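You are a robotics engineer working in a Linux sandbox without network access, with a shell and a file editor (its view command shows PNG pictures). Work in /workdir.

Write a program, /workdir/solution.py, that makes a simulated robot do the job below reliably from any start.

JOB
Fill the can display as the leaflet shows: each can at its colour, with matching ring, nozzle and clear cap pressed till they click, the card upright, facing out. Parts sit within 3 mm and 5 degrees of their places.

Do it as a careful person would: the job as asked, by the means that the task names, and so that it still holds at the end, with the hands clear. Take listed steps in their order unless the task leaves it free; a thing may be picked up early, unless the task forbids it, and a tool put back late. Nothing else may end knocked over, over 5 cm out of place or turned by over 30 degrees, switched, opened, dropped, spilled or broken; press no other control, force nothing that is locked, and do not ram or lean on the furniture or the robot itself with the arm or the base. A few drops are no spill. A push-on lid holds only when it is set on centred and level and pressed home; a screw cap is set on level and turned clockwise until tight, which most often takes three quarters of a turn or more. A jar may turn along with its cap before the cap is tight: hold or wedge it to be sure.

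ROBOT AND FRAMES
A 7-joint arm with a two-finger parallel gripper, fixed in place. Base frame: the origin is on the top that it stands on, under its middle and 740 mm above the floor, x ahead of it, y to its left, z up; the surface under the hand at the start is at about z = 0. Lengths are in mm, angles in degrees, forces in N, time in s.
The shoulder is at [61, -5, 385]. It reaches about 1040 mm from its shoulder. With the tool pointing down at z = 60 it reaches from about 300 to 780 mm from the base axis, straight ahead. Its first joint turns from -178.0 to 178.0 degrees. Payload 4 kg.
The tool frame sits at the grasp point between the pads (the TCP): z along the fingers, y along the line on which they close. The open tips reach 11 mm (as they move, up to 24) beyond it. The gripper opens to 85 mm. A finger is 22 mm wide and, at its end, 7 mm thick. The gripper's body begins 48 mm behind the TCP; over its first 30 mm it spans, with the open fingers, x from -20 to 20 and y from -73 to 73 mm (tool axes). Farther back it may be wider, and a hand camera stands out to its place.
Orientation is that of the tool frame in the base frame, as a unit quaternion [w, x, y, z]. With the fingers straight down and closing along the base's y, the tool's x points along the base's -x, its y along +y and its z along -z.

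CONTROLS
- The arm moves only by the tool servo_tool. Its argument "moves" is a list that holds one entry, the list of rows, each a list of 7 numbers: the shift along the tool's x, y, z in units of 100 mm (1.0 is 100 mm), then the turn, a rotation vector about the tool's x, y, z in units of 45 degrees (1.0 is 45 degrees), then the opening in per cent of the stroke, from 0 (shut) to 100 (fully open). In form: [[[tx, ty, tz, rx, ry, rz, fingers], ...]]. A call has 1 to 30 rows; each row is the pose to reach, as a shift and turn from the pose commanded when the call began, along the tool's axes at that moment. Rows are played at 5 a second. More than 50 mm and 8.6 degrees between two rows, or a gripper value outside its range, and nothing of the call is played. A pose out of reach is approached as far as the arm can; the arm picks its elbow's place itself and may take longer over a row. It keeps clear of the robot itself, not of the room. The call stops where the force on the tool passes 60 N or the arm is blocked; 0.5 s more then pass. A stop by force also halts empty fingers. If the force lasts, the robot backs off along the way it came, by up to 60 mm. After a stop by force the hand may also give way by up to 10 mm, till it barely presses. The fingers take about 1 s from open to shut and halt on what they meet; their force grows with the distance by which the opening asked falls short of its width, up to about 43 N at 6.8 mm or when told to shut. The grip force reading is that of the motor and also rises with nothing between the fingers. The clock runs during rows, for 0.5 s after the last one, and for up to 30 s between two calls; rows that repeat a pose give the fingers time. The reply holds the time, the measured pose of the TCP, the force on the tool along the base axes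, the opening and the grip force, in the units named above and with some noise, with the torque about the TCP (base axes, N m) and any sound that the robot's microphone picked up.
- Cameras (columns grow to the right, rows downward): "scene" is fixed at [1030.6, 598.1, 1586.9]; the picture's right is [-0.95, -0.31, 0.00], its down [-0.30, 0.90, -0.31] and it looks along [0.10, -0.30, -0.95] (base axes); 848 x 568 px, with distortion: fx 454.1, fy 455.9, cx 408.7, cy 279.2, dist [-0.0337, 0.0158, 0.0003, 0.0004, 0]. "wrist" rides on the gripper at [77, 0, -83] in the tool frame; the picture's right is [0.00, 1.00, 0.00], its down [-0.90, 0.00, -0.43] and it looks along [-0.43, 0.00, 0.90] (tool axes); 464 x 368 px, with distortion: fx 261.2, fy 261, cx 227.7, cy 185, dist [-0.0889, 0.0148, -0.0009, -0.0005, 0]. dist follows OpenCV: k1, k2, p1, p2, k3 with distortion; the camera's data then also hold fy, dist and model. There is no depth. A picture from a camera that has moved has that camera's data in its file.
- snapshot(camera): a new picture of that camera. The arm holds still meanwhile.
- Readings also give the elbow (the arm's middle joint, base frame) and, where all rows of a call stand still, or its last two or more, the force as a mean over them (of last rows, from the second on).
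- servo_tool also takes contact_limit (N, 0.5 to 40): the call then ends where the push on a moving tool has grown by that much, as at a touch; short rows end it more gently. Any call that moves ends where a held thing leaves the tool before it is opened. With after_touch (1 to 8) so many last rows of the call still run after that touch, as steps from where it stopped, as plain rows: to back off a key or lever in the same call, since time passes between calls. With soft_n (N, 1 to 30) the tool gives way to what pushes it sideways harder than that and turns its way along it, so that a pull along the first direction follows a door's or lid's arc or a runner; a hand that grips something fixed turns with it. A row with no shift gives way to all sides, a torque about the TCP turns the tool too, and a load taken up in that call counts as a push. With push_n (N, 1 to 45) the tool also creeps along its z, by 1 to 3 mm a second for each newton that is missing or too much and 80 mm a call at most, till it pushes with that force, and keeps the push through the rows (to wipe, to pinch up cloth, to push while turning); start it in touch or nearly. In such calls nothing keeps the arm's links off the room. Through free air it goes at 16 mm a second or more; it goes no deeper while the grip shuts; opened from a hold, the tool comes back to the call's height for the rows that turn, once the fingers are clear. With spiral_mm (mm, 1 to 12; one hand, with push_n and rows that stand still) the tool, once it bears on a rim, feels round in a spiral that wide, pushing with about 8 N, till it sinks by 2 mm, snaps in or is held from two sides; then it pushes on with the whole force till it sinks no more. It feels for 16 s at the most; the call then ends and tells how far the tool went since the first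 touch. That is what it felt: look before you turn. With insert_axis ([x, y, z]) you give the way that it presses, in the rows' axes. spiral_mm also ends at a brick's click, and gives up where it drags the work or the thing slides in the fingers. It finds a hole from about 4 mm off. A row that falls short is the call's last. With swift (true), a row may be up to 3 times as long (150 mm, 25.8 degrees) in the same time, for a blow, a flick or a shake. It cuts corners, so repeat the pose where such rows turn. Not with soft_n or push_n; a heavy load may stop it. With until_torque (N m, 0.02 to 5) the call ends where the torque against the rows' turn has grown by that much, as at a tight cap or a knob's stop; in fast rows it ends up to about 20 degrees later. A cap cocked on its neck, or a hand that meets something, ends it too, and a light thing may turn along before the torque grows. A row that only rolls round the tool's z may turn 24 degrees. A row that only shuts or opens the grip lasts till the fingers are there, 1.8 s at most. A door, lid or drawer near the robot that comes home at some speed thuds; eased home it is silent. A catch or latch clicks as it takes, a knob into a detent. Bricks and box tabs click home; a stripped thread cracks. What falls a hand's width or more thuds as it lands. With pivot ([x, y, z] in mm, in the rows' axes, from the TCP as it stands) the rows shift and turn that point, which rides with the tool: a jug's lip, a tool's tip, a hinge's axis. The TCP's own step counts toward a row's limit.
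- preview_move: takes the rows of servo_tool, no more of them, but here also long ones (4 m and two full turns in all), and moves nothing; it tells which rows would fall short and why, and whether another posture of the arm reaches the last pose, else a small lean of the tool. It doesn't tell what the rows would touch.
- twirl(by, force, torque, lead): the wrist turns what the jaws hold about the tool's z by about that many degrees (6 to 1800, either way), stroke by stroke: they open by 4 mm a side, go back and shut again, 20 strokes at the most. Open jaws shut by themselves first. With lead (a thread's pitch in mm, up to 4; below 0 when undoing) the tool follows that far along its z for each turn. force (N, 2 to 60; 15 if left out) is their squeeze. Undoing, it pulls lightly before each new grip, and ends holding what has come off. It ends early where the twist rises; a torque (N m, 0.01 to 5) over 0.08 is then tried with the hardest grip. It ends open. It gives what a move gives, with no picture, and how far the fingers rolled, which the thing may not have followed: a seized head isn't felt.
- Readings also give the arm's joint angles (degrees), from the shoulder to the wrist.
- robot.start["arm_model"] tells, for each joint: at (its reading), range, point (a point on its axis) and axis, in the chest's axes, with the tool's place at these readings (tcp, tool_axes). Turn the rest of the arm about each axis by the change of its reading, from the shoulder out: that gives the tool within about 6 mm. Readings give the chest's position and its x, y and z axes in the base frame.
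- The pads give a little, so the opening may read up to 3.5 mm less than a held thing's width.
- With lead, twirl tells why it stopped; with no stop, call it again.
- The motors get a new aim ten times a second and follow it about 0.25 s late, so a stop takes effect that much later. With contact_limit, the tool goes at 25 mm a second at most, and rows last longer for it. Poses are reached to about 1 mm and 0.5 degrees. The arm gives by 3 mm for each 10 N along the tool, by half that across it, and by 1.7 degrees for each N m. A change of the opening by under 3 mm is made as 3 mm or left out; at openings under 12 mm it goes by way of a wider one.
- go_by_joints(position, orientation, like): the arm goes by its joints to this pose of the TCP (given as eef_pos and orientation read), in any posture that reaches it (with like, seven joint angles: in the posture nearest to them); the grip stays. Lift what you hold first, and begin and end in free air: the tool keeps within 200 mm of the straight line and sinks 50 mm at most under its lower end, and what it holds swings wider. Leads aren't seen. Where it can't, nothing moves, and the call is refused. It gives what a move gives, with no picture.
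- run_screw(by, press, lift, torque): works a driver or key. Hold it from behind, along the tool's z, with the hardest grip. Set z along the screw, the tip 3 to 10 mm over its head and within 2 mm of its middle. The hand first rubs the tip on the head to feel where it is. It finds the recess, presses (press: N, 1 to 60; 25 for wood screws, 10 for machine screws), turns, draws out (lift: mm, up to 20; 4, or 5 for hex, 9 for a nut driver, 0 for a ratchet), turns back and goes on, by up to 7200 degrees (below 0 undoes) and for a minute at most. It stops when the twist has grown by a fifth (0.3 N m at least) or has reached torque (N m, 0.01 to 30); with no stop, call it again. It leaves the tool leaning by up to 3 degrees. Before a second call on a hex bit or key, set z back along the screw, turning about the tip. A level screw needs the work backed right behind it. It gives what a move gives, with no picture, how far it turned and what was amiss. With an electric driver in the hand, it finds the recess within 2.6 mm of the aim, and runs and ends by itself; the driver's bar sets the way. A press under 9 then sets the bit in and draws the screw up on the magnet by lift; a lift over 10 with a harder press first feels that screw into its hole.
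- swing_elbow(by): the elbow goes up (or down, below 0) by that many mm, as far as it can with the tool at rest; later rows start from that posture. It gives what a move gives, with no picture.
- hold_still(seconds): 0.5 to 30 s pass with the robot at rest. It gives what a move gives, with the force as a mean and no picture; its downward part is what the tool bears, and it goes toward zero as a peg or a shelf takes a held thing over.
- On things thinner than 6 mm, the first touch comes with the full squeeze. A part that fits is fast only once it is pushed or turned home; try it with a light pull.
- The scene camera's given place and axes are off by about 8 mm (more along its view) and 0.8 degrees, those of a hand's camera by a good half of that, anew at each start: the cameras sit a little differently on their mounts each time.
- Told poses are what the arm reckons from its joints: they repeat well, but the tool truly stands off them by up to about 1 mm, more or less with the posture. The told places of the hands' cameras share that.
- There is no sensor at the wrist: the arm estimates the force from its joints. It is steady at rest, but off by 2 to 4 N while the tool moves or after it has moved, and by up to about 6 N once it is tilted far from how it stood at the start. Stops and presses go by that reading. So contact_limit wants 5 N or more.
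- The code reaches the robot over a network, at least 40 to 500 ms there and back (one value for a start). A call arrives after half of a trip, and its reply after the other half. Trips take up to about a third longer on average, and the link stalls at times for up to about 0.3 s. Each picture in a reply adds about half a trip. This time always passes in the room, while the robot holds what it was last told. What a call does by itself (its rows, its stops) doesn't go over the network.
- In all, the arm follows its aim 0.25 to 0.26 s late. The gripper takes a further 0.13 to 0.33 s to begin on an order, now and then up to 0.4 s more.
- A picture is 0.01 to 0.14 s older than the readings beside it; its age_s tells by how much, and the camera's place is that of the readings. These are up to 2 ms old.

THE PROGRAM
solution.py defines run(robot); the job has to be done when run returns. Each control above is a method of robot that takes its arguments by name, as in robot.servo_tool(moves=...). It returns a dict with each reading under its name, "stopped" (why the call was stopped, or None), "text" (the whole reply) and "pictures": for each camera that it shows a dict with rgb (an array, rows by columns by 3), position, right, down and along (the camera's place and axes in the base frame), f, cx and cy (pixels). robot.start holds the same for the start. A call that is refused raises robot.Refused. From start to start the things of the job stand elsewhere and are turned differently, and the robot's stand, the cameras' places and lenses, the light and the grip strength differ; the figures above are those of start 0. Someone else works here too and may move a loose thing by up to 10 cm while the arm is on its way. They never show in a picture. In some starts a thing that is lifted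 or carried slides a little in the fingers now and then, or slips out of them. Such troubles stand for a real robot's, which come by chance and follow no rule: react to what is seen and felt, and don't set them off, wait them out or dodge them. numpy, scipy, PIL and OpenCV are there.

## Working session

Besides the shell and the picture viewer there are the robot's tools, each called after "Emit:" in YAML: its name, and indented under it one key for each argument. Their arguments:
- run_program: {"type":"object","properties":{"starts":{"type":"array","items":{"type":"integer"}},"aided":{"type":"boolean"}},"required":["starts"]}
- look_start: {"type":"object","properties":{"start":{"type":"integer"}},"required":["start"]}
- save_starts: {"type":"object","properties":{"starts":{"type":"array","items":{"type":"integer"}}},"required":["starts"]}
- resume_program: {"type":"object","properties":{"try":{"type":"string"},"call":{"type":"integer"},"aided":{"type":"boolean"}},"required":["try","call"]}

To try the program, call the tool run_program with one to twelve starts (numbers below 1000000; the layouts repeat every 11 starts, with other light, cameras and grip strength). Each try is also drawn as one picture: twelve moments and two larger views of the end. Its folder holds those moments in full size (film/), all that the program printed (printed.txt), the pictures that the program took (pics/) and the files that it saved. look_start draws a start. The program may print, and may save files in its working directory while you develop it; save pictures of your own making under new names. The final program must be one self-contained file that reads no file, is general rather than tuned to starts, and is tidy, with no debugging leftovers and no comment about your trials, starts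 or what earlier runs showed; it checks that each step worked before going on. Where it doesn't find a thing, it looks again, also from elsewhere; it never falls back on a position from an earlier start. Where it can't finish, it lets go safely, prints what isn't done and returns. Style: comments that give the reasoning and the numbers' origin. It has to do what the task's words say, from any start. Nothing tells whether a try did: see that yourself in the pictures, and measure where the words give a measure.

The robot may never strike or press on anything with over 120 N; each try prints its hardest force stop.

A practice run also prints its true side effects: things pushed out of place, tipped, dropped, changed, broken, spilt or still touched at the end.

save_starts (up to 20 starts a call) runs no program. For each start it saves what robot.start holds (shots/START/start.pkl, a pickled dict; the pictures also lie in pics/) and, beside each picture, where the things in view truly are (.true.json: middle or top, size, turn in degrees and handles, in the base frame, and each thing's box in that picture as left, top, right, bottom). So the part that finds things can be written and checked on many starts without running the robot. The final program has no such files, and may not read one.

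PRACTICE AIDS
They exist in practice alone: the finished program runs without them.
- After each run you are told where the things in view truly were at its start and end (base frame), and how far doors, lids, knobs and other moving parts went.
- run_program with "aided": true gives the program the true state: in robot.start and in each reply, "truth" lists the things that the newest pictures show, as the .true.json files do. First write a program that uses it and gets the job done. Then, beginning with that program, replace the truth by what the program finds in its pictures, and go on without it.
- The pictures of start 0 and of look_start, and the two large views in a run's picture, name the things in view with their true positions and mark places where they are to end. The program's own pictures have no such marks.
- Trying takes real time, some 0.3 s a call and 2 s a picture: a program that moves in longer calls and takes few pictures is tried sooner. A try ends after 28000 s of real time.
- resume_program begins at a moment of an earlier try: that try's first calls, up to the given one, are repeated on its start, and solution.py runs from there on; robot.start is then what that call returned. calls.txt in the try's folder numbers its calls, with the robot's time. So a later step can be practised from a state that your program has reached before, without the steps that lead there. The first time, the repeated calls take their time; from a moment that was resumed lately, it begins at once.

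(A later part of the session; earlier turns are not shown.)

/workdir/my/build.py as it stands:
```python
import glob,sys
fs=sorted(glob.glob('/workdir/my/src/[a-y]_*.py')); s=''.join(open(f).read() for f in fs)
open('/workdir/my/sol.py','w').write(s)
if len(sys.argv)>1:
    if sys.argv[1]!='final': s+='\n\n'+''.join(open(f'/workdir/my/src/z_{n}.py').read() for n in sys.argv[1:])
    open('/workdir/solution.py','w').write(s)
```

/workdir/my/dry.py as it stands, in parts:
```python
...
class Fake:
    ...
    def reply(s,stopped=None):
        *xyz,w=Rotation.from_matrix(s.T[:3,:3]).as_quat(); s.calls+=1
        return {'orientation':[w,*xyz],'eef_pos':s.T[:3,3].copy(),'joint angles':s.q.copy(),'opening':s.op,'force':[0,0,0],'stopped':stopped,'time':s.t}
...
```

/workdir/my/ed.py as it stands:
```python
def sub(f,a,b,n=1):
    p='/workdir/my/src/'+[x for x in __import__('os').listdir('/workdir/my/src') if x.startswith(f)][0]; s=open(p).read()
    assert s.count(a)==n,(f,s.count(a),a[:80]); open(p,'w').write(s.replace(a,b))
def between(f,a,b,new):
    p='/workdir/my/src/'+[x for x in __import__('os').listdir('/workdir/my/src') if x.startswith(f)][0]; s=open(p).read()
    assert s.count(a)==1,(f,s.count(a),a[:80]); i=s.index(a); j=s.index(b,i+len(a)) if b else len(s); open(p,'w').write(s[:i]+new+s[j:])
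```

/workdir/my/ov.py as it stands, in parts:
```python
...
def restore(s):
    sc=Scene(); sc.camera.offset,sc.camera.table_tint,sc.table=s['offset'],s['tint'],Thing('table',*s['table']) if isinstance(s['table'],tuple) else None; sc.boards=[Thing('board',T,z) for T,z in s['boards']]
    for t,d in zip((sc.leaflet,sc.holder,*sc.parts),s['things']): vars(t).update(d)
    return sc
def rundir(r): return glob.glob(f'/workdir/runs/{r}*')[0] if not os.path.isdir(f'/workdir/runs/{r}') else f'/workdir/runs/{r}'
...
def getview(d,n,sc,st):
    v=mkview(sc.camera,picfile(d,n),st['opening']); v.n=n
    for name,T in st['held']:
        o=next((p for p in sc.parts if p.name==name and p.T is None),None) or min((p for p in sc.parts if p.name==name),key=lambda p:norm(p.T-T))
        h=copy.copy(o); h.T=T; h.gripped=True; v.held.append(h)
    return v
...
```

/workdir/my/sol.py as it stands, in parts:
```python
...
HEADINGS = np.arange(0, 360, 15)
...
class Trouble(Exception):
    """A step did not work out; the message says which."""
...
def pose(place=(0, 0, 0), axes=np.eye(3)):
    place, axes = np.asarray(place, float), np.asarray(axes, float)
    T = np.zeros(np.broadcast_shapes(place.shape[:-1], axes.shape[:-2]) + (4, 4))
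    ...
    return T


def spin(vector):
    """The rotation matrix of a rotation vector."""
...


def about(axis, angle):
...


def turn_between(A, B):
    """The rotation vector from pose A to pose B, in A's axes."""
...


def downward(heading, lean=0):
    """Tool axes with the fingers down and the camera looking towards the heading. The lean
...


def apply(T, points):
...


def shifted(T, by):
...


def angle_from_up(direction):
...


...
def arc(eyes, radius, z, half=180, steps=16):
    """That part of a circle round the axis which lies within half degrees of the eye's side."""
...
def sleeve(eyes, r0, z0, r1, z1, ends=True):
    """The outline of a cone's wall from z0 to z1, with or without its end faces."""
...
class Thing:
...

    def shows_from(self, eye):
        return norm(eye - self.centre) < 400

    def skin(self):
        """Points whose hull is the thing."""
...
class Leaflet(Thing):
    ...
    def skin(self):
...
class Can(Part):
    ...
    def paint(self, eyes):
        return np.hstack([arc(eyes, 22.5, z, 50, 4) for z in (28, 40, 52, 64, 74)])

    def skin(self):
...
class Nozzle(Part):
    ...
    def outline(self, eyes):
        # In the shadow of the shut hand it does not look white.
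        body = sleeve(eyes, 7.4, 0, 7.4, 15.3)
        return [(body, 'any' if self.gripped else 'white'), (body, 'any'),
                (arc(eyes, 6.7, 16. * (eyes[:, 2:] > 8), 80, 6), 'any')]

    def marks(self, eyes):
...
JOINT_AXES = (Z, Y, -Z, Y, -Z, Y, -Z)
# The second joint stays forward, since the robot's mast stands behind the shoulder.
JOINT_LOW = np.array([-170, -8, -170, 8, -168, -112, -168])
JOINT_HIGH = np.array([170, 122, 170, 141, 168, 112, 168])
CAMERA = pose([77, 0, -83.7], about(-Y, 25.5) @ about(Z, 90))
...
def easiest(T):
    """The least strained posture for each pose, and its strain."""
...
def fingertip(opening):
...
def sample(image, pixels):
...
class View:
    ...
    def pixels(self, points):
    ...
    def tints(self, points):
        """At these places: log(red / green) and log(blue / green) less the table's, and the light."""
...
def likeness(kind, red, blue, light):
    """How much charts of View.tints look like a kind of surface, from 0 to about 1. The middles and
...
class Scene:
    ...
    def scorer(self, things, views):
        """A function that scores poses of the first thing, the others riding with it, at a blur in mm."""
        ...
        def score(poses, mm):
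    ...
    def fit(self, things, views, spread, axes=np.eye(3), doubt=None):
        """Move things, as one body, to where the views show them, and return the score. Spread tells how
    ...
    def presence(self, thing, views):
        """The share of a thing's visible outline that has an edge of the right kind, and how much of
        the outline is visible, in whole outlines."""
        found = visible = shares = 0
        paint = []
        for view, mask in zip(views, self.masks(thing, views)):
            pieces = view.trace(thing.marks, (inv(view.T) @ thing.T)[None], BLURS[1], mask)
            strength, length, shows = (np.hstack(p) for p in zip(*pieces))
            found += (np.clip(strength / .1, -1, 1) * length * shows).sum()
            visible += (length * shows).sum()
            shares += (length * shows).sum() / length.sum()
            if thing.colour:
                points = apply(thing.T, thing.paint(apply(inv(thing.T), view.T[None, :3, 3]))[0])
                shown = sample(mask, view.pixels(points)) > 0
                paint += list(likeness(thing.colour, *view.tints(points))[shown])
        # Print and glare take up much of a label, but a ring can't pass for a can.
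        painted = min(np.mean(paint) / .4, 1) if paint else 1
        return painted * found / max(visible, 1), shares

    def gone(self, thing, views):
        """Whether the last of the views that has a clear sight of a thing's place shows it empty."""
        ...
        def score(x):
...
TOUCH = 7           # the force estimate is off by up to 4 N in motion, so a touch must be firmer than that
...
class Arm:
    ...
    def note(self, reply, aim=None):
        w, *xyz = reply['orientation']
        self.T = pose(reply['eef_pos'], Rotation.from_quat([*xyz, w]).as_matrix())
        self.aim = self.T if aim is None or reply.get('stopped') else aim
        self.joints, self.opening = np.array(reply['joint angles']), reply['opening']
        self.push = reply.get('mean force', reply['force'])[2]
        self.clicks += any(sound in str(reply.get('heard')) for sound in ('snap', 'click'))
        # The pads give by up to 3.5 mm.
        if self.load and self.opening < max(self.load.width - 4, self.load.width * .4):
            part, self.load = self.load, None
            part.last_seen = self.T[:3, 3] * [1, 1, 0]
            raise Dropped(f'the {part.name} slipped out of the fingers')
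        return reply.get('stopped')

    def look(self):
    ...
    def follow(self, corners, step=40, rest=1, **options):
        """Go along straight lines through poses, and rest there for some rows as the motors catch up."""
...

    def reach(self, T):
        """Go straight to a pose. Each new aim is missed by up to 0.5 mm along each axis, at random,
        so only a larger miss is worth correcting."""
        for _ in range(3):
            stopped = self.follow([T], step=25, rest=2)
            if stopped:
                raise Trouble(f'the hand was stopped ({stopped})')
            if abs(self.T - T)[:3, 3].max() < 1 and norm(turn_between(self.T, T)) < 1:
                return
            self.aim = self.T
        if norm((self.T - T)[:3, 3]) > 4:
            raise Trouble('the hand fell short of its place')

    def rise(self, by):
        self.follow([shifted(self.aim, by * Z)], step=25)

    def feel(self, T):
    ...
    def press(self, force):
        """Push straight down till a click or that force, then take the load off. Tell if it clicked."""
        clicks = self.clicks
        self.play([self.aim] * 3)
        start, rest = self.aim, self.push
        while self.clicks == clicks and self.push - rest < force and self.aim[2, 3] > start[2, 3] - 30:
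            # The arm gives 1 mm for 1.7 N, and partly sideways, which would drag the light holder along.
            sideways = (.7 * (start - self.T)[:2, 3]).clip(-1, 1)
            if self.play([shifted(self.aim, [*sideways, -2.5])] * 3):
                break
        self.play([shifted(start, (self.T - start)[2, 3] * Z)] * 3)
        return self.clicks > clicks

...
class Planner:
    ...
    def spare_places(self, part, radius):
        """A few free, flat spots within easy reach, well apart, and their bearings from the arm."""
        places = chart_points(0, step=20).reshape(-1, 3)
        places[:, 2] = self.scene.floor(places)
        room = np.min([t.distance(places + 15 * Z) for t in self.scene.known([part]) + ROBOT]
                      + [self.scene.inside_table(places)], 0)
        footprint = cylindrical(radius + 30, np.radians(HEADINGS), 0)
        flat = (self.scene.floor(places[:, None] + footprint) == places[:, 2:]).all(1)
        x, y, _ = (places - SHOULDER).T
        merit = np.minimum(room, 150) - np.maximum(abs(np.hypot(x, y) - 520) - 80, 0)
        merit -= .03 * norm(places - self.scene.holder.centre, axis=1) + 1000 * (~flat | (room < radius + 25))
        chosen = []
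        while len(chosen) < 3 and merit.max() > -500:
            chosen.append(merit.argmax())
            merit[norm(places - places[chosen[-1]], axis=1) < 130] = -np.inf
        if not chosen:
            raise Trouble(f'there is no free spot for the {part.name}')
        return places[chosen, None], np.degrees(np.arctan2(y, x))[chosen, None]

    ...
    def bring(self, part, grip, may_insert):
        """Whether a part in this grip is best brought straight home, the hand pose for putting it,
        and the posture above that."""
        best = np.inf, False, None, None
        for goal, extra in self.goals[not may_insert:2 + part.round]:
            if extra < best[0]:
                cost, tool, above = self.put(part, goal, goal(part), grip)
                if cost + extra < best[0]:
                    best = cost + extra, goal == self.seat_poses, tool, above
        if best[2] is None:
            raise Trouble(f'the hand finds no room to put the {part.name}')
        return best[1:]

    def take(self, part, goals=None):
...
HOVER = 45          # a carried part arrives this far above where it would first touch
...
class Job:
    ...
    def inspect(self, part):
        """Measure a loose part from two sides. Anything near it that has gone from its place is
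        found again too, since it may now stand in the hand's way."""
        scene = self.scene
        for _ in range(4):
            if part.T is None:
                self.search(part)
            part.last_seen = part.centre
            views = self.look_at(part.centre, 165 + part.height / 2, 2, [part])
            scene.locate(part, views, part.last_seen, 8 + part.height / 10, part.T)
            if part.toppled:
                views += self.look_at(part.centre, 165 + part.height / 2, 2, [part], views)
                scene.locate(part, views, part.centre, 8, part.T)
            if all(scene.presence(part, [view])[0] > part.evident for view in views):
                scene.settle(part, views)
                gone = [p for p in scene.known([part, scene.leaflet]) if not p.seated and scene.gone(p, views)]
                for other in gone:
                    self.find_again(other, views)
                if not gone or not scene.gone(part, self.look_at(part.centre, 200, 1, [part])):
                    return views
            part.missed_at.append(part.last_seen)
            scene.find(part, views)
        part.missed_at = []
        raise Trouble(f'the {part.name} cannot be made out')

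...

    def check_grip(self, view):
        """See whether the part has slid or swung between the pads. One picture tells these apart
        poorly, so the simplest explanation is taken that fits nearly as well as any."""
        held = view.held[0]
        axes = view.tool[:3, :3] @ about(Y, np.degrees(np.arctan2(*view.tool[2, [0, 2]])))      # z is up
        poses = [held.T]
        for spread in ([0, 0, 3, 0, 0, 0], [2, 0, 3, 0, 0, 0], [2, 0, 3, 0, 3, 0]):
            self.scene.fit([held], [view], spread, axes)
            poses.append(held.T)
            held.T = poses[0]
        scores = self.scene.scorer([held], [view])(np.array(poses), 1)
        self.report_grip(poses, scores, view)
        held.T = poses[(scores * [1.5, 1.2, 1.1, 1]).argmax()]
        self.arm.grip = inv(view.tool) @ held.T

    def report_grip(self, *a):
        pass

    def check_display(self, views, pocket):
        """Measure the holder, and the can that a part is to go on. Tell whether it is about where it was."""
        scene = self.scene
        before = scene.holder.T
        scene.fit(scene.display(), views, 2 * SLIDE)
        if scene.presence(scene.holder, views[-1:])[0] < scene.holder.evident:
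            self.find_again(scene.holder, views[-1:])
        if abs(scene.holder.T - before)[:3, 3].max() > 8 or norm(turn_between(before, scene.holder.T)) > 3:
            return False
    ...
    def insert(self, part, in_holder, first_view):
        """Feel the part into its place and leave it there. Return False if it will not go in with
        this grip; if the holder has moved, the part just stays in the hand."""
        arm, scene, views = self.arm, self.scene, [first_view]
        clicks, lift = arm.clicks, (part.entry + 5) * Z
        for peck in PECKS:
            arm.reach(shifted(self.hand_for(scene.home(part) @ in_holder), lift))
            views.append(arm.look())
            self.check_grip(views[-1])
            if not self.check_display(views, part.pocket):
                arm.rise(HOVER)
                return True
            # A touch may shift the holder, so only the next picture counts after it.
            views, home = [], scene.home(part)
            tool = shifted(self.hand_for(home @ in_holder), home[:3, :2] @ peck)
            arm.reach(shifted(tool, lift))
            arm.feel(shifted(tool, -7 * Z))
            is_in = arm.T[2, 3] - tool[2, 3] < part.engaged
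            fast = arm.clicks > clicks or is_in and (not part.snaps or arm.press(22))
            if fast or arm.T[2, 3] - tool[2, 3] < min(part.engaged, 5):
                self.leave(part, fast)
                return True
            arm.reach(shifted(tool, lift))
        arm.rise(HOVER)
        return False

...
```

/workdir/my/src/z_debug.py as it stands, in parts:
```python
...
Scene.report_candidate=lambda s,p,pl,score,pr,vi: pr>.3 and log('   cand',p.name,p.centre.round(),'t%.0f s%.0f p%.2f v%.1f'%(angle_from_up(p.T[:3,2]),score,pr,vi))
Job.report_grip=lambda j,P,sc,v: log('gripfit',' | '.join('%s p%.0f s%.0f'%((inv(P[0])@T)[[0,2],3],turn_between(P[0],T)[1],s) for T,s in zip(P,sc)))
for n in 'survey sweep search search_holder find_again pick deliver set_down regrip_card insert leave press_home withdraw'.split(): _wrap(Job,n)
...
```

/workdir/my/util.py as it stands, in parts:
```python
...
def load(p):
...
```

View /workdir/my/a.png

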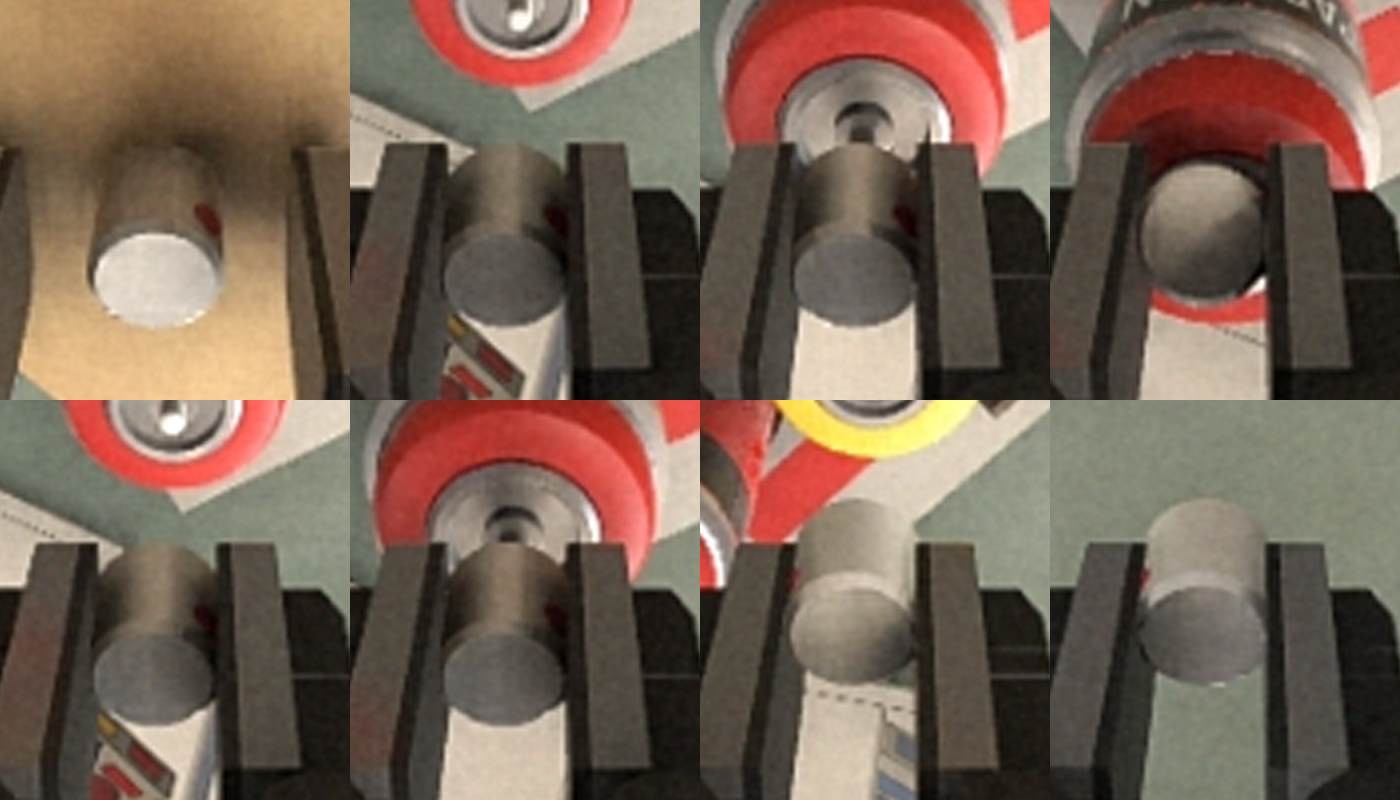

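```bash
cd /workdir/my; cat > e1.py <<'E'
from ed import *
# --- can label seen at a grazing angle
sub('b_','''        return np.hstack([arc(eyes, 22.5, z, 50, 4) for z in (28, 40, 52, 64, 74)])
''','''        """Places that have its colour. Seen at a glancing angle, the label only mirrors the table."""
        heights = (28, 40, 52, 64, 74) if self.faces(eyes[0]) else ()
        return np.hstack([np.zeros((1, 0, 3))] + [arc(eyes, 22.5, z, 50, 4) for z in heights])
''')
sub('b_','''    def shows_from(self, eye):
        # From straight above, the shoulder hides the label.
        return super().shows_from(eye) and norm(apply(inv(self.T), eye[None])[0, :2]) > 65
''','''    def faces(self, eye):
        return norm(eye[:2]) - 22.5 > .25 * abs(eye[2] - 50)

    def shows_from(self, eye):
        return super().shows_from(eye) and self.faces(apply(inv(self.T), eye[None])[0])
''')
sub('e_','''                shown = sample(mask, view.pixels(points)) > 0
                paint += list(likeness(thing.colour, *view.tints(points))[shown])
''','''                if len(points):
                    paint += list(likeness(thing.colour, *view.tints(points))[sample(mask, view.pixels(points)) > 0])
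''')
# --- the mast
sub('c_','''# The second joint stays forward, since the robot's mast stands behind the shoulder.
JOINT_LOW = np.array([-170, -8,''','''# The first two joints keep the arm in front, since the robot's mast stands behind the shoulder.
JOINT_LOW = np.array([-97, -8,''')
sub('c_','JOINT_HIGH = np.array([170,','JOINT_HIGH = np.array([97,')
sub('g_',"1000 * (~flat | (room < radius + 25))","1000 * (~flat | (room < radius + 25) | (x < 130))")
# --- reach backs off
between('f_','''    def reach(self, T):''','''    def rise(''','''    def reach(self, T):
        """Go straight to a pose. Each new aim is missed by up to 0.5 mm along each axis, at random,
        so only a larger miss is worth correcting."""
        start, rest = self.aim, self.force
        for _ in range(3):
            stopped = self.follow([T], step=25, rest=2)
            if abs(self.T - T)[:3, 3].max() < 1 and norm(turn_between(self.T, T)) < 1:
                return
            self.aim = self.T
            if stopped or norm(self.force - rest) > TOUCH + 2:
                self.follow([start], step=25)
                raise Trouble('the hand met something on its way')
        if norm((self.T - T)[:3, 3]) > 4:
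            raise Trouble('the hand fell short of its place')

''')
sub('f_',"self.push = reply.get('mean force', reply['force'])[2]","self.force = np.array(reply.get('mean force', reply['force']))")
sub('f_',"start, rest = self.aim, self.push","start, rest = self.aim, self.force[2]")
sub('f_',"self.push - rest < force","self.force[2] - rest < force")
# --- last resort for a bad grip
sub('g_','''        if best[2] is None:
            raise Trouble(f'the hand finds no room to put the {part.name}')
        return best[1:]
''','''        if best[2] is not None:
            return best[1:]
        # It sits too badly in the fingers for any of these, so it is just lowered till something touches.
        places, bearings = self.spare_places(part, part.height / 2)
        depth = max(apply(grip, part.skin())[:, 2].max(), fingertip(part.width))
        tools = pose(places + depth * Z, downward(bearings + HEADINGS)).reshape(-1, 4, 4)
        joints, cost = easiest(shifted(tools, HOVER * Z))
        return False, tools[cost.argmin()], joints[cost.argmin()]
''')
# --- inspect
sub('h_',"if all(scene.presence(part, [view])[0] > part.evident for view in views):","if scene.presence(part, views)[0] > part.evident and not scene.gone(part, views):")
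sub('h_','''        scene = self.scene
        for _ in range(4):
            if part.T is None:''','''        scene, part.missed_at = self.scene, []
        for _ in range(4):
            if part.T is None:''')
sub('h_','''        part.missed_at = []
        raise Trouble(f'the {part.name} cannot''','''        raise Trouble(f'the {part.name} cannot''')
# --- in-hand check with confirmation
between('h_','''    def check_grip(self, view):''','''    def report_grip''','''    def check_grip(self, view):
        """See whether the part has slid or swung between the pads. What lies behind it can feign
        that, so it must show again from higher up, against another background."""
        arm, held = self.arm, view.held[0]
        if self.slid(held, [view]) is not held.T:
            arm.rise(35)
            again = arm.look()
            again.told, again.tool, again.held = view.told, view.tool, view.held    # the camera rides with the part
            held.T = self.slid(held, [view, again])
            arm.grip = inv(view.tool) @ held.T

    def slid(self, held, views):
        """The pose of a held part. Pictures from one side tell a slide, a shift and a swing apart poorly,
        so each further freedom must pay for itself with a clearly better match in every view."""
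        tool = views[0].tool
        axes = tool[:3, :3] @ about(Y, np.degrees(np.arctan2(*tool[2, [0, 2]])))        # z is up
        poses = [held.T]
        for spread in ([0, 0, 3, 0, 0, 0], [2, 0, 3, 0, 0, 0], [2, 0, 3, 0, 3, 0]):
            self.scene.fit([held], views, spread, axes)
            poses.append(held.T)
            held.T = poses[0]
        scores = np.array([self.scene.scorer([held], [view])(np.array(poses), 1) for view in views]).clip(1)
        self.report_grip(poses, scores, views)
        return poses[((scores / scores[:, :1]).min(0) / [1, 1.2, 1.33, 1.45]).argmax()]

''')
sub('z_',"s%.0f'%((inv(P[0])@T)[[0,2],3],turn_between(P[0],T)[1],s) for T,s in zip(P,sc)))","s%s'%((inv(P[0])@T)[[0,2],3],turn_between(P[0],T)[1],s.round()) for T,s in zip(P,sc.T)))")
E
python e1.py; python build.py debug; cat dry.py; grep -h gripfit ../runs/01[56]*/log.txt | cut -c1-150 | head -70
```

```text
# dry run of the motion logic with a kinematic robot and perfect sight: python dry.py layouts...
from off import *
import sol,pickle,traceback
class Fake:
    class Refused(Exception): pass
    def __init__(s):
        s.q=np.array([-16.9,36,0,88,0,56,-15.]); s.T=forward(s.q)[0]; s.op=85.; s.t=0; s.calls=0; s.pics=0; s.start=s.reply(); s.mingap=99; s.arm=None
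    def reply(s,stopped=None):
        *xyz,w=Rotation.from_matrix(s.T[:3,:3]).as_quat(); s.calls+=1
        return {'orientation':[w,*xyz],'eef_pos':s.T[:3,3].copy(),'joint angles':s.q.copy(),'opening':s.op,'force':[0,0,0],'stopped':stopped,'time':s.t}
    def go_by_joints(s,position,orientation,like):
        s.t+=2+abs(np.array(like)-s.q).max()/35; s.q=np.array(like); s.T=forward(s.q)[0]; return s.reply()
    def servo_tool(s,moves,**k):
        rows=np.array(moves[0]); assert len(rows)<=30; T0=s.T; last=np.zeros(7); s.t+=len(rows)*.2+.8
        for r in rows:
            assert norm(r[:3]-last[:3])<=.5 and norm(r[3:6]-last[3:6])*45<=8.6,(r,last); last=r
            s.T=T0@pose(r[:3]*100,spin(r[3:6]*45))
            lo,hi=sol.JOINT_LOW,sol.JOINT_HIGH; sol.JOINT_LOW=np.array([-178,-125,-180,0,-180,-119,-180]); sol.JOINT_HIGH=np.array([178,125,180,146,180,119,180])
            both=postures(s.T); sol.JOINT_LOW,sol.JOINT_HIGH=lo,hi
            d=np.nan_to_num(abs(both-s.q).max(1),nan=999)
            if d.min()>40: print('   servo out of reach',s.T[:3,3],s.q,d.min())
            else: s.q=both[d.argmin()]
        s.op=max(r[6]*.85,s.block)
        return s.reply()
    block=0
    def snapshot(s,camera):
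        s.pics+=1; C=s.T@CAMERA
        return {'pictures':{'wrist':dict(rgb=np.full((368,464,3),100,np.uint8),position=C[:3,3],right=C[:3,0],down=C[:3,1],along=C[:3,2],f=261,cx=228,cy=185)}}
def layout(s):
    sc=pickle.load(open(f'/workdir/my/lay{s}.pkl','rb'))
    extra={6:[(195,639,16),(127,694,19.5)],7:[(204,618,16),(118,642,19.5)]}.get(s)
    tr=truth(s)
    for p in sc.parts:
        L=[t for t in tr if t['name'].replace(' pocket','').replace(' colour','').replace('spray ','').replace('clear over','').replace('display ','')==p.name]
        twins=[q for q in sc.parts if q.name==p.name]
        if len(twins)>1:
            if not extra: continue
            i=twins.index(p); c=L[i]['centre'] if i<3 else extra[p.name=='cap']
            p.T=pose(np.array(c)-p.height/2*Z)
        elif L[0]['tilt']==0 and p.round: p.T=pose(np.array(L[0]['centre'])-p.height/2*Z)
    for p in sc.parts:
        if p.name=='cap' and angle_from_up(p.T[:3,2])<8: p.T=pose(p.centre-p.height/2*Z)
    return sc
def one(s,verbose=False):
    r=Fake(); j=Job(r); sc=layout(s); vars(j.scene).update(vars(sc)); sc=j.scene; arm=j.arm; out=[]; t0=time.time()
    sc.scorer=lambda *a:lambda P,mm:np.ones(len(P)); sc.fit=lambda *a,**k:0; sc.presence=lambda *a:(1,1); sc.locate=lambda *a,**k:0; sc.gone=lambda *a:False; sc.settle=lambda *a:0
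    for n in ('upright','face_card'): setattr(sc,n,lambda *a:0)
    def survey(): arm.rise(150); arm.unknown_below=0
    j.survey=survey
    def feel(T):
        arm.follow([shifted(T,6*Z) if arm.load else T],step=4); return bool(arm.load)
    arm.feel=feel; arm.press=lambda f:True
    tk,rl=arm.take,arm.release
    lean=lambda:'%.0f'%angle_from_up(-arm.T[:3,2])
    gap=lambda p:'g%.0f'%arm.clearance(arm.joints[None],None,False,**j.planner.surroundings(p,arm.T@arm.grip))[0]
    def take(p): r.block=p.width-1; tk(p); out.append(f'[{p.name.replace(" ","")[:1]}{p.name.split()[-1][:3]} L{lean()} h{np.degrees(np.arctan2(arm.T[1,1],arm.T[0,1]))-90:.0f} {gap(p)}')
    def release(*a): p=arm.load; r.block=0; rl(*a); out.append(f'L{lean()} {gap(p)}'+(']' if norm(p.T[:3,3]-sc.home(p)[:3,3])<5 else ' SETDOWN]'))
    arm.take,arm.release=take,release
    import io,contextlib
    b=io.StringIO()
    try:
        with contextlib.redirect_stdout(b): j.fill()
    except Exception as e: out.append('\nFAIL '+(str(e) if isinstance(e,Trouble) else traceback.format_exc()[-700:]))
    print(s,'calls',r.calls,'pics',r.pics,'sim %.0f cpu %.0f'%(r.t,time.time()-t0),' '.join(o for a,b in zip(out[::2],out[1::2]+['']) for o in (a,b) if verbose or 'SETD' in b or 'FAIL' in a or 'car' in a or max(int(x.split('L')[1].split()[0]) for x in (a,b))>25 or min(int(x.split(' g')[-1].split()[0].strip(']')) for x in (a,b))<12)[:900],'\n',b.getvalue()[:300],flush=True)
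if __name__=='__main__':
    from multiprocessing import Pool
    with Pool(2) as P: P.map(one,[int(a) for a in sys.argv[1:]],1)
  59  166.6 c  61   gripfit [-0.  0.] p0 s1021 | [-0.  -0.4] p0 s1027 | [-0.4  0.1] p0 s1029 | [-0.   0.1] p-0 s1028
  61  168.6 c  61    gripfit [-0.  0.] p0 s986 | [-0.  -0.1] p0 s987 | [-0.3  0.1] p0 s990 | [0.8 0.5] p-1 s993
  83  209.6 c  62   gripfit [0. 0.] p0 s1174 | [ 0.  -0.1] p0 s1175 | [-0.7  0.8] p-0 s1165 | [0.1 1.1] p-1 s1155
  85  211.6 c  62    gripfit [0. 0.] p0 s1164 | [ 0.  -0.2] p0 s1170 | [-0.1 -0.1] p-0 s1171 | [0.6 0.4] p-1 s1170
 108  254.1 c  63   gripfit [0. 0.] p0 s1128 | [-0.  -1.1] p0 s1106 | [-0.2 -0.9] p0 s1107 | [-0.5  1.9] p-1 s1137
 110  256.1 c  63    gripfit [-0.  0.] p0 s1022 | [-0. -1.] p-0 s1042 | [ 0.2 -1.2] p-0 s1045 | [ 2.2 -0.5] p-1 s1065
 132  296.3 c  65   gripfit [0. 0.] p0 s967 | [-0.  -0.8] p-0 s986 | [-0.5 -0.3] p-0 s999 | [ 0.1 -0.1] p-0 s1004
 134  298.4 c  65    gripfit [0. 0.] p0 s829 | [-0.  -0.7] p0 s871 | [-0.5 -0.3] p-0 s879 | [ 0.5 -0.2] p-1 s877
 158  340.9 c  66   gripfit [0. 0.] p0 s1071 | [-0.   0.3] p-0 s1070 | [-1.   1.6] p-0 s1066 | [ 2.  -0.9] p-7 s1053
 160  343.1 c  66    gripfit [0. 0.] p0 s1056 | [-0.   0.6] p0 s1058 | [-1.3  2.2] p-0 s1055 | [-0.5  1.7] p-6 s1014
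 188  388.0 c  68   gripfit [ 0. -0.] p0 s715 | [-0.  -0.1] p-0 s714 | [-0.4  0.5] p-0 s714 | [ 0.5 -1.3] p-15 s588
 190  390.2 c  68    gripfit [0. 0.] p0 s705 | [-0.  -0.1] p-0 s704 | [-0.6  0.7] p-0 s704 | [ 2.6 -2.3] p-7 s681
 220  437.2 c  69   gripfit [0. 0.] p0 s905 | [-0.  -0.4] p0 s915 | [-1.3  1.2] p-0 s913 | [ 2.1 -2.2] p-7 s909
 222  439.4 c  69    gripfit [0. 0.] p0 s959 | [-0.  -0.4] p0 s966 | [-1.2  1.2] p0 s964 | [-0.4  0.3] p-2 s970
 227  446.2 c  70    gripfit [-0.  0.] p0 s955 | [-0.  -0.4] p0 s961 | [-1.2  1.1] p0 s959 | [ 1.  -1.4] p-4 s961
 232  452.8 c  70    gripfit [0. 0.] p0 s955 | [-0.  -0.4] p-0 s962 | [-1.3  1.3] p-0 s958 | [ 1.3 -2.2] p-13 s838
 237  459.4 c  70    gripfit [-0.  0.] p0 s953 | [-0.  -0.4] p0 s960 | [-1.3  1.2] p0 s958 | [ 1.7 -2.4] p-12 s840
 242  466.0 c  71    gripfit [0. 0.] p0 s954 | [-0.  -0.4] p-0 s961 | [-1.2  1.1] p-0 s961 | [-2.3  0.7] p-15 s820
 247  472.5 c  71    gripfit [-0.  0.] p0 s954 | [-0.  -0.5] p-0 s961 | [-1.5  1.5] p0 s960 | [ 1.4 -1. ] p-7 s950
 278  541.4 c  72   gripfit [0. 0.] p0 s691 | [-0.   0.6] p0 s704 | [-0.3  0.8] p-0 s703 | [ 1.7 -0.5] p-3 s721
 280  543.5 c  72    gripfit [-0.  0.] p0 s725 | [-0.   0.6] p0 s740 | [-0.2  0.8] p-0 s740 | [ 1.6 -0.4] p-3 s758
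 310  592.3 c  74   gripfit [-0.  0.] p0 s247 | [ 0.1 13.7] p-0 s269 | [10.  13.2] p-0 s336 | [ 9.8 12.8] p1 s331
 312  594.5 c  74    gripfit [0. 0.] p0 s286 | [-0.  -0.3] p0 s288 | [7.7 9.8] p-0 s423 | [ 0.3 -0.7] p1 s288
 328  615.4 c  75    gripfit [0. 0.] p0 s409 | [0.  9.2] p0 s573 | [5. 6.] p0 s605 | [6.8 2.5] p-7 s603
  67  209.3 c  51   gripfit [0. 0.] p0 s863 | [0.  0.4] p-0 s845 | [1.9 0.4] p0 s855 | [1.7 3.4] p-6 s948
  69  211.1 c  51    gripfit [0. 0.] p0 s800 | [0.  0.4] p-0 s783 | [2.  0.4] p0 s819 | [2.3 3.3] p-5 s894
  57  163.5 c  50   gripfit [0. 0.] p0 s1174 | [-0.  -0.6] p0 s1232 | [-0.6 -0.1] p-0 s1241 | [ 0.8 -0.3] p-1 s1241
  59  165.1 c  50    gripfit [-0.  0.] p0 s996 | [-0.  -0.6] p-0 s1076 | [-0.1 -0.5] p0 s1076 | [ 1.7 -0.4] p-1 s1122
  54  152.1 c  54   gripfit [-0.  0.] p0 s1047 | [0.  0.1] p0 s1044 | [ 1.  -0.9] p0 s1027 | [0.8 1.4] p-2 s1074
  56  154.1 c  54    gripfit [0. 0.] p0 s1076 | [0.  0.1] p0 s1070 | [-0.1  0.2] p-0 s1070 | [1.6 1.6] p-2 s1143
  87  231.9 c  67   gripfit [0. 0.] p0 s1381 | [ 1.8 -0. ] p0 s1448 | [1.8 0.1] p-0 s1451 | [4.3 0.1] p-2 s1469
```

```bash
cd /workdir/my; cat > e2.py <<'E'
from ed import *
sub('b_','''        # In the shadow of the shut hand it does not look white.
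        body = sleeve(eyes, 7.4, 0, 7.4, 15.3)
        return [(body, 'any' if self.gripped else 'white'), (body, 'any'),
                (arc(eyes, 6.7, 16. * (eyes[:, 2:] > 8), 80, 6), 'any')]
''','''        body, end = sleeve(eyes, 7.4, 0, 7.4, 15.3), 16. * (eyes[:, 2:] > 8)
        if self.gripped:
            # In the hand's shadow it does not look white, and the pads' edges would pass for its sides.
            return [(line, 'any') for line in (body[:, 2:11], body[:, 17:26], arc(eyes, 6.7, end, 60, 6))]
        return [(body, 'white'), (body, 'any'), (arc(eyes, 6.7, end, 80, 6), 'any')]
''')
E
python e2.py; cat > t21.py <<'E'
# python t21.py RUN n1,n2 ...  : in-hand check with false priors on a pair of pictures
from ov import *
def test(r,a,b,full=True):
    d=rundir(r); S=pickle.load(open(d+'/states.pkl','rb'))
    sc=restore(S[b]); v=getview(d,b,sc,S[b]); va=getview(d,a,sc,S[a])
    grip=inv(va.tool)@va.held[0].T; true=v.tool@grip
    va.told,va.tool,va.held=v.told,v.tool,v.held
    j=Job.__new__(Job); j.scene=sc; h=v.held[0]; out=[]
    axes=v.tool[:3,:3]@about(Y,np.degrees(np.arctan2(*v.tool[2,[0,2]])))
    for dx,dz,p in [(0,0,0),(0,2,0),(0,4,0),(0,7,0),(0,-4,0),(3,0,0),(-3,0,0),(3,3,0),(-3,3,0),(0,0,10),(0,0,-10)]:
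        piv=v.tool[:3,3]+v.tool[:3,2]*10
        h.T=pose(piv+axes@[dx,0,dz],spin(axes@[0,p,0]))@shifted(true,-piv)
        T=j.slid(h,[v]); k='-'
        if T is not h.T: T=j.slid(h,[v,va]); k='+' if T is not h.T else '?'
        e=inv(true)@T
        out.append('%d,%d,%d%s(%.0f %.0f %.0f)'%(dx,dz,p,k,*(axes.T@(T-true)[:3,3])[[0,2]],angle_from_up(e[:3,2])))
    print(r,a,b,h.name,' '.join(out),flush=True)
if __name__=='__main__':
    for x in sys.argv[2:]: test(sys.argv[1],*map(int,x.split(',')))
E
python t21.py 016_start0 310,312 312,310 59,61 108,110 158,160 188,190 278,280; python t21.py 016_start1 67,69
```

```text
016_start0 310 312 nozzle 0,0,0-(0 0 0) 0,2,0+(0 -0 0) 0,4,0+(-0 -0 0) 0,7,0+(-0 14 0) 0,-4,0+(0 -0 0) 3,0,0+(3 -4 0) -3,0,0+(-3 3 0) 3,3,0+(3 10 0) -3,3,0-(-3 3 0) 0,0,10-(-3 0 10) 0,0,-10?(3 0 10)
016_start0 312 310 nozzle 0,0,0?(0 0 0) 0,2,0+(-0 12 0) 0,4,0+(-0 12 0) 0,7,0-(-0 7 0) 0,-4,0-(-0 -4 0) 3,0,0+(3 8 0) -3,0,0-(-3 0 0) 3,3,0-(3 3 0) -3,3,0-(-3 3 0) 0,0,10?(-1 -1 10) 0,0,-10?(1 1 10)
016_start0 59 61 green can 0,0,0-(0 0 0) 0,2,0+(0 -0 0) 0,4,0+(-0 -0 0) 0,7,0+(-0 -0 0) 0,-4,0+(0 -0 0) 3,0,0+(-0 0 0) -3,0,0+(-0 0 0) 3,3,0-(3 3 0) -3,3,0-(-3 3 0) 0,0,10+(0 0 0) 0,0,-10+(0 0 0)
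016_start0 108 110 yellow can 0,0,0-(0 0 0) 0,2,0+(-0 -1 0) 0,4,0+(0 -1 0) 0,7,0+(-0 -1 0) 0,-4,0+(0 -1 0) 3,0,0+(3 -6 0) -3,0,0+(-3 3 0) 3,3,0?(3 3 0) -3,3,0-(-3 3 0) 0,0,10+(2 -1 1) 0,0,-10+(2 -1 1)
016_start0 158 160 yellow ring 0,0,0-(0 0 0) 0,2,0-(0 2 0) 0,4,0+(-0 0 0) 0,7,0+(0 0 0) 0,-4,0+(0 0 0) 3,0,0+(3 -4 0) -3,0,0+(-3 4 0) 3,3,0+(3 -4 0) -3,3,0-(-3 3 0) 0,0,10?(-3 0 10) 0,0,-10-(3 0 10)
016_start0 188 190 blue ring 0,0,0-(0 0 0) 0,2,0-(0 2 0) 0,4,0+(0 -0 0) 0,7,0+(-0 -0 0) 0,-4,0+(0 -0 0) 3,0,0+(3 -3 0) -3,0,0+(-3 4 0) 3,3,0+(3 -3 0) -3,3,0-(-3 3 0) 0,0,10-(-3 0 10) 0,0,-10-(3 0 10)
016_start0 278 280 green ring 0,0,0-(0 0 0) 0,2,0-(-0 2 0) 0,4,0+(0 1 0) 0,7,0+(-0 1 0) 0,-4,0+(-0 1 0) 3,0,0-(3 -0 0) -3,0,0+(-3 2 0) 3,3,0+(3 -1 0) -3,3,0-(-3 3 0) 0,0,10-(-3 1 10) 0,0,-10-(3 -0 10)
016_start1 67 69 green can 0,0,0-(0 0 0) 0,2,0-(0 2 0) 0,4,0-(-0 4 0) 0,7,0-(-0 7 0) 0,-4,0+(0 0 0) 3,0,0-(3 -0 0) -3,0,0-(-3 0 0) 3,3,0+(3 0 0) -3,3,0+(2 3 6) 0,0,10+(2 3 5) 0,0,-10+(2 3 6)
```

```bash
cd /workdir/my; cat > e3.py <<'E'
from ed import *
between('h_','''    def slid(self, held, views):''','''    def report_grip''','''    def slid(self, held, views):
        """The pose of a held part. Pictures from one side tell a slide, a shift and a swing apart poorly,
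        so each further freedom must pay for itself with a clearly better match in every view. Of a
        small part they can only tell a slide, which is at most by half its height."""
        tool = views[0].tool
        axes = tool[:3, :3] @ about(Y, np.degrees(np.arctan2(*tool[2, [0, 2]])))        # z is up
        scorers = [self.scene.scorer([held], [view]) for view in views]
        slides = shifted(held.T, np.outer(np.linspace(-1, .5, 46) * min(held.height / 2, 20), axes[:, 2]))
        poses = [held.T, slides[sum(score(slides, .5) for score in scorers).argmax()]]
        for swing in (0, 3) if held.height > 30 else ():
            self.scene.fit([held], views, [2, 0, 3, 0, swing, 0], axes)
            poses.append(held.T)
            held.T = poses[0]
        scores = np.array([score(np.array(poses), 1) for score in scorers]).clip(1)
        self.report_grip(poses, scores, views)
        return poses[((scores / scores[:, :1]).min(0) / [1, 1.15, 1.3, 1.42][:len(poses)]).argmax()]

''')
sub('h_',"clicks, lift = arm.clicks, (part.entry + 5) * Z","clicks, lift = arm.clicks, (part.entry + 8) * Z")
E
python e3.py; python t21.py 016_start0 310,312 312,310 59,61 108,110 158,160 188,190 278,280; python t21.py 016_start1 67,69; grep -n "gripfit\|PART" ../runs/016_start[157]/log.txt | cut -c1-100
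```

```text
016_start0 310 312 nozzle 0,0,0-(0 0 0) 0,2,0+(-0 -0 0) 0,4,0+(-0 -0 0) 0,7,0+(-0 -0 0) 0,-4,0+(0 -0 0) 3,0,0+(3 -4 0) -3,0,0+(-3 3 0) 3,3,0+(3 -4 0) -3,3,0-(-3 3 0) 0,0,10-(-3 0 10) 0,0,-10?(3 0 10)
016_start0 312 310 nozzle 0,0,0?(0 0 0) 0,2,0+(0 -6 0) 0,4,0+(0 -4 0) 0,7,0-(-0 7 0) 0,-4,0-(-0 -4 0) 3,0,0+(3 -8 0) -3,0,0?(-3 0 0) 3,3,0-(3 3 0) -3,3,0?(-3 3 0) 0,0,10?(-1 -1 10) 0,0,-10?(1 1 10)
016_start0 59 61 green can 0,0,0-(0 0 0) 0,2,0+(0 0 0) 0,4,0+(0 -0 0) 0,7,0+(-0 -0 0) 0,-4,0+(-0 0 0) 3,0,0+(-0 0 0) -3,0,0+(-3 3 0) 3,3,0-(3 3 0) -3,3,0-(-3 3 0) 0,0,10+(1 0 1) 0,0,-10+(1 0 0)
016_start0 108 110 yellow can 0,0,0-(0 0 0) 0,2,0+(0 -1 0) 0,4,0+(-0 -1 0) 0,7,0+(0 -1 0) 0,-4,0+(0 -1 0) 3,0,0+(3 -5 0) -3,0,0+(-3 3 0) 3,3,0?(3 3 0) -3,3,0-(-3 3 0) 0,0,10+(0 2 1) 0,0,-10+(5 6 5)
016_start0 158 160 yellow ring 0,0,0-(0 0 0) 0,2,0-(0 2 0) 0,4,0+(-0 0 0) 0,7,0+(0 1 0) 0,-4,0+(-0 -1 0) 3,0,0+(3 -4 0) -3,0,0+(-3 3 0) 3,3,0+(3 -3 0) -3,3,0-(-3 3 0) 0,0,10?(-3 0 10) 0,0,-10-(3 0 10)
016_start0 188 190 blue ring 0,0,0-(0 0 0) 0,2,0+(0 0 0) 0,4,0+(0 0 0) 0,7,0+(-0 1 0) 0,-4,0+(-0 -1 0) 3,0,0+(3 -3 0) -3,0,0+(-3 3 0) 3,3,0+(3 -3 0) -3,3,0-(-3 3 0) 0,0,10+(-3 3 10) 0,0,-10-(3 0 10)
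016_start0 278 280 green ring 0,0,0-(0 0 0) 0,2,0-(-0 2 0) 0,4,0+(0 1 0) 0,7,0+(0 1 0) 0,-4,0+(0 -1 0) 3,0,0-(3 -0 0) -3,0,0+(-3 2 0) 3,3,0+(3 -1 0) -3,3,0-(-3 3 0) 0,0,10?(-3 1 10) 0,0,-10-(3 -0 10)
016_start1 67 69 green can 0,0,0-(0 0 0) 0,2,0-(0 2 0) 0,4,0-(-0 4 0) 0,7,0-(-0 7 0) 0,-4,0+(2 0 0) 3,0,0-(3 -0 0) -3,0,0-(-3 0 0) 3,3,0+(3 0 0) -3,3,0+(2 3 6) 0,0,10+(-5 6 6) 0,0,-10+(2 3 6)
../runs/016_start1/log.txt:115:  38  121.6 c  49  #### PART green can green
../runs/016_start1/log.txt:159:  67  209.3 c  51   gripfit [0. 0.] p0 s863 | [0.  0.4] p-0 s845 | [1
../runs/016_start1/log.txt:165:  69  211.1 c  51    gripfit [0. 0.] p0 s800 | [0.  0.4] p-0 s783 | [
../runs/016_start1/log.txt:175:  74  218.4 c  51  #### PART blue can blue
../runs/016_start1/log.txt:748:    log('#### PART',p.name,p.pocket); _fp(j,p)
../runs/016_start5/log.txt:123:  36  101.8 c  49  #### PART green can green
../runs/016_start5/log.txt:154:  57  163.5 c  50   gripfit [0. 0.] p0 s1174 | [-0.  -0.6] p0 s1232 |
../runs/016_start5/log.txt:160:  59  165.1 c  50    gripfit [-0.  0.] p0 s996 | [-0.  -0.6] p-0 s107
../runs/016_start5/log.txt:170:  64  172.0 c  50  #### PART blue can blue
../runs/016_start5/log.txt:692:    log('#### PART',p.name,p.pocket); _fp(j,p)
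../runs/016_start7/log.txt:131:  37   97.2 c  53  #### PART green can green
../runs/016_start7/log.txt:158:  54  152.1 c  54   gripfit [-0.  0.] p0 s1047 | [0.  0.1] p0 s1044 |
../runs/016_start7/log.txt:164:  56  154.1 c  54    gripfit [0. 0.] p0 s1076 | [0.  0.1] p0 s1070 | 
../runs/016_start7/log.txt:174:  61  161.5 c  54  #### PART red can red
../runs/016_start7/log.txt:210:  87  231.9 c  67   gripfit [0. 0.] p0 s1381 | [ 1.8 -0. ] p0 s1448 |
../runs/016_start7/log.txt:285:    log('#### PART',p.name,p.pocket); _fp(j,p)
```

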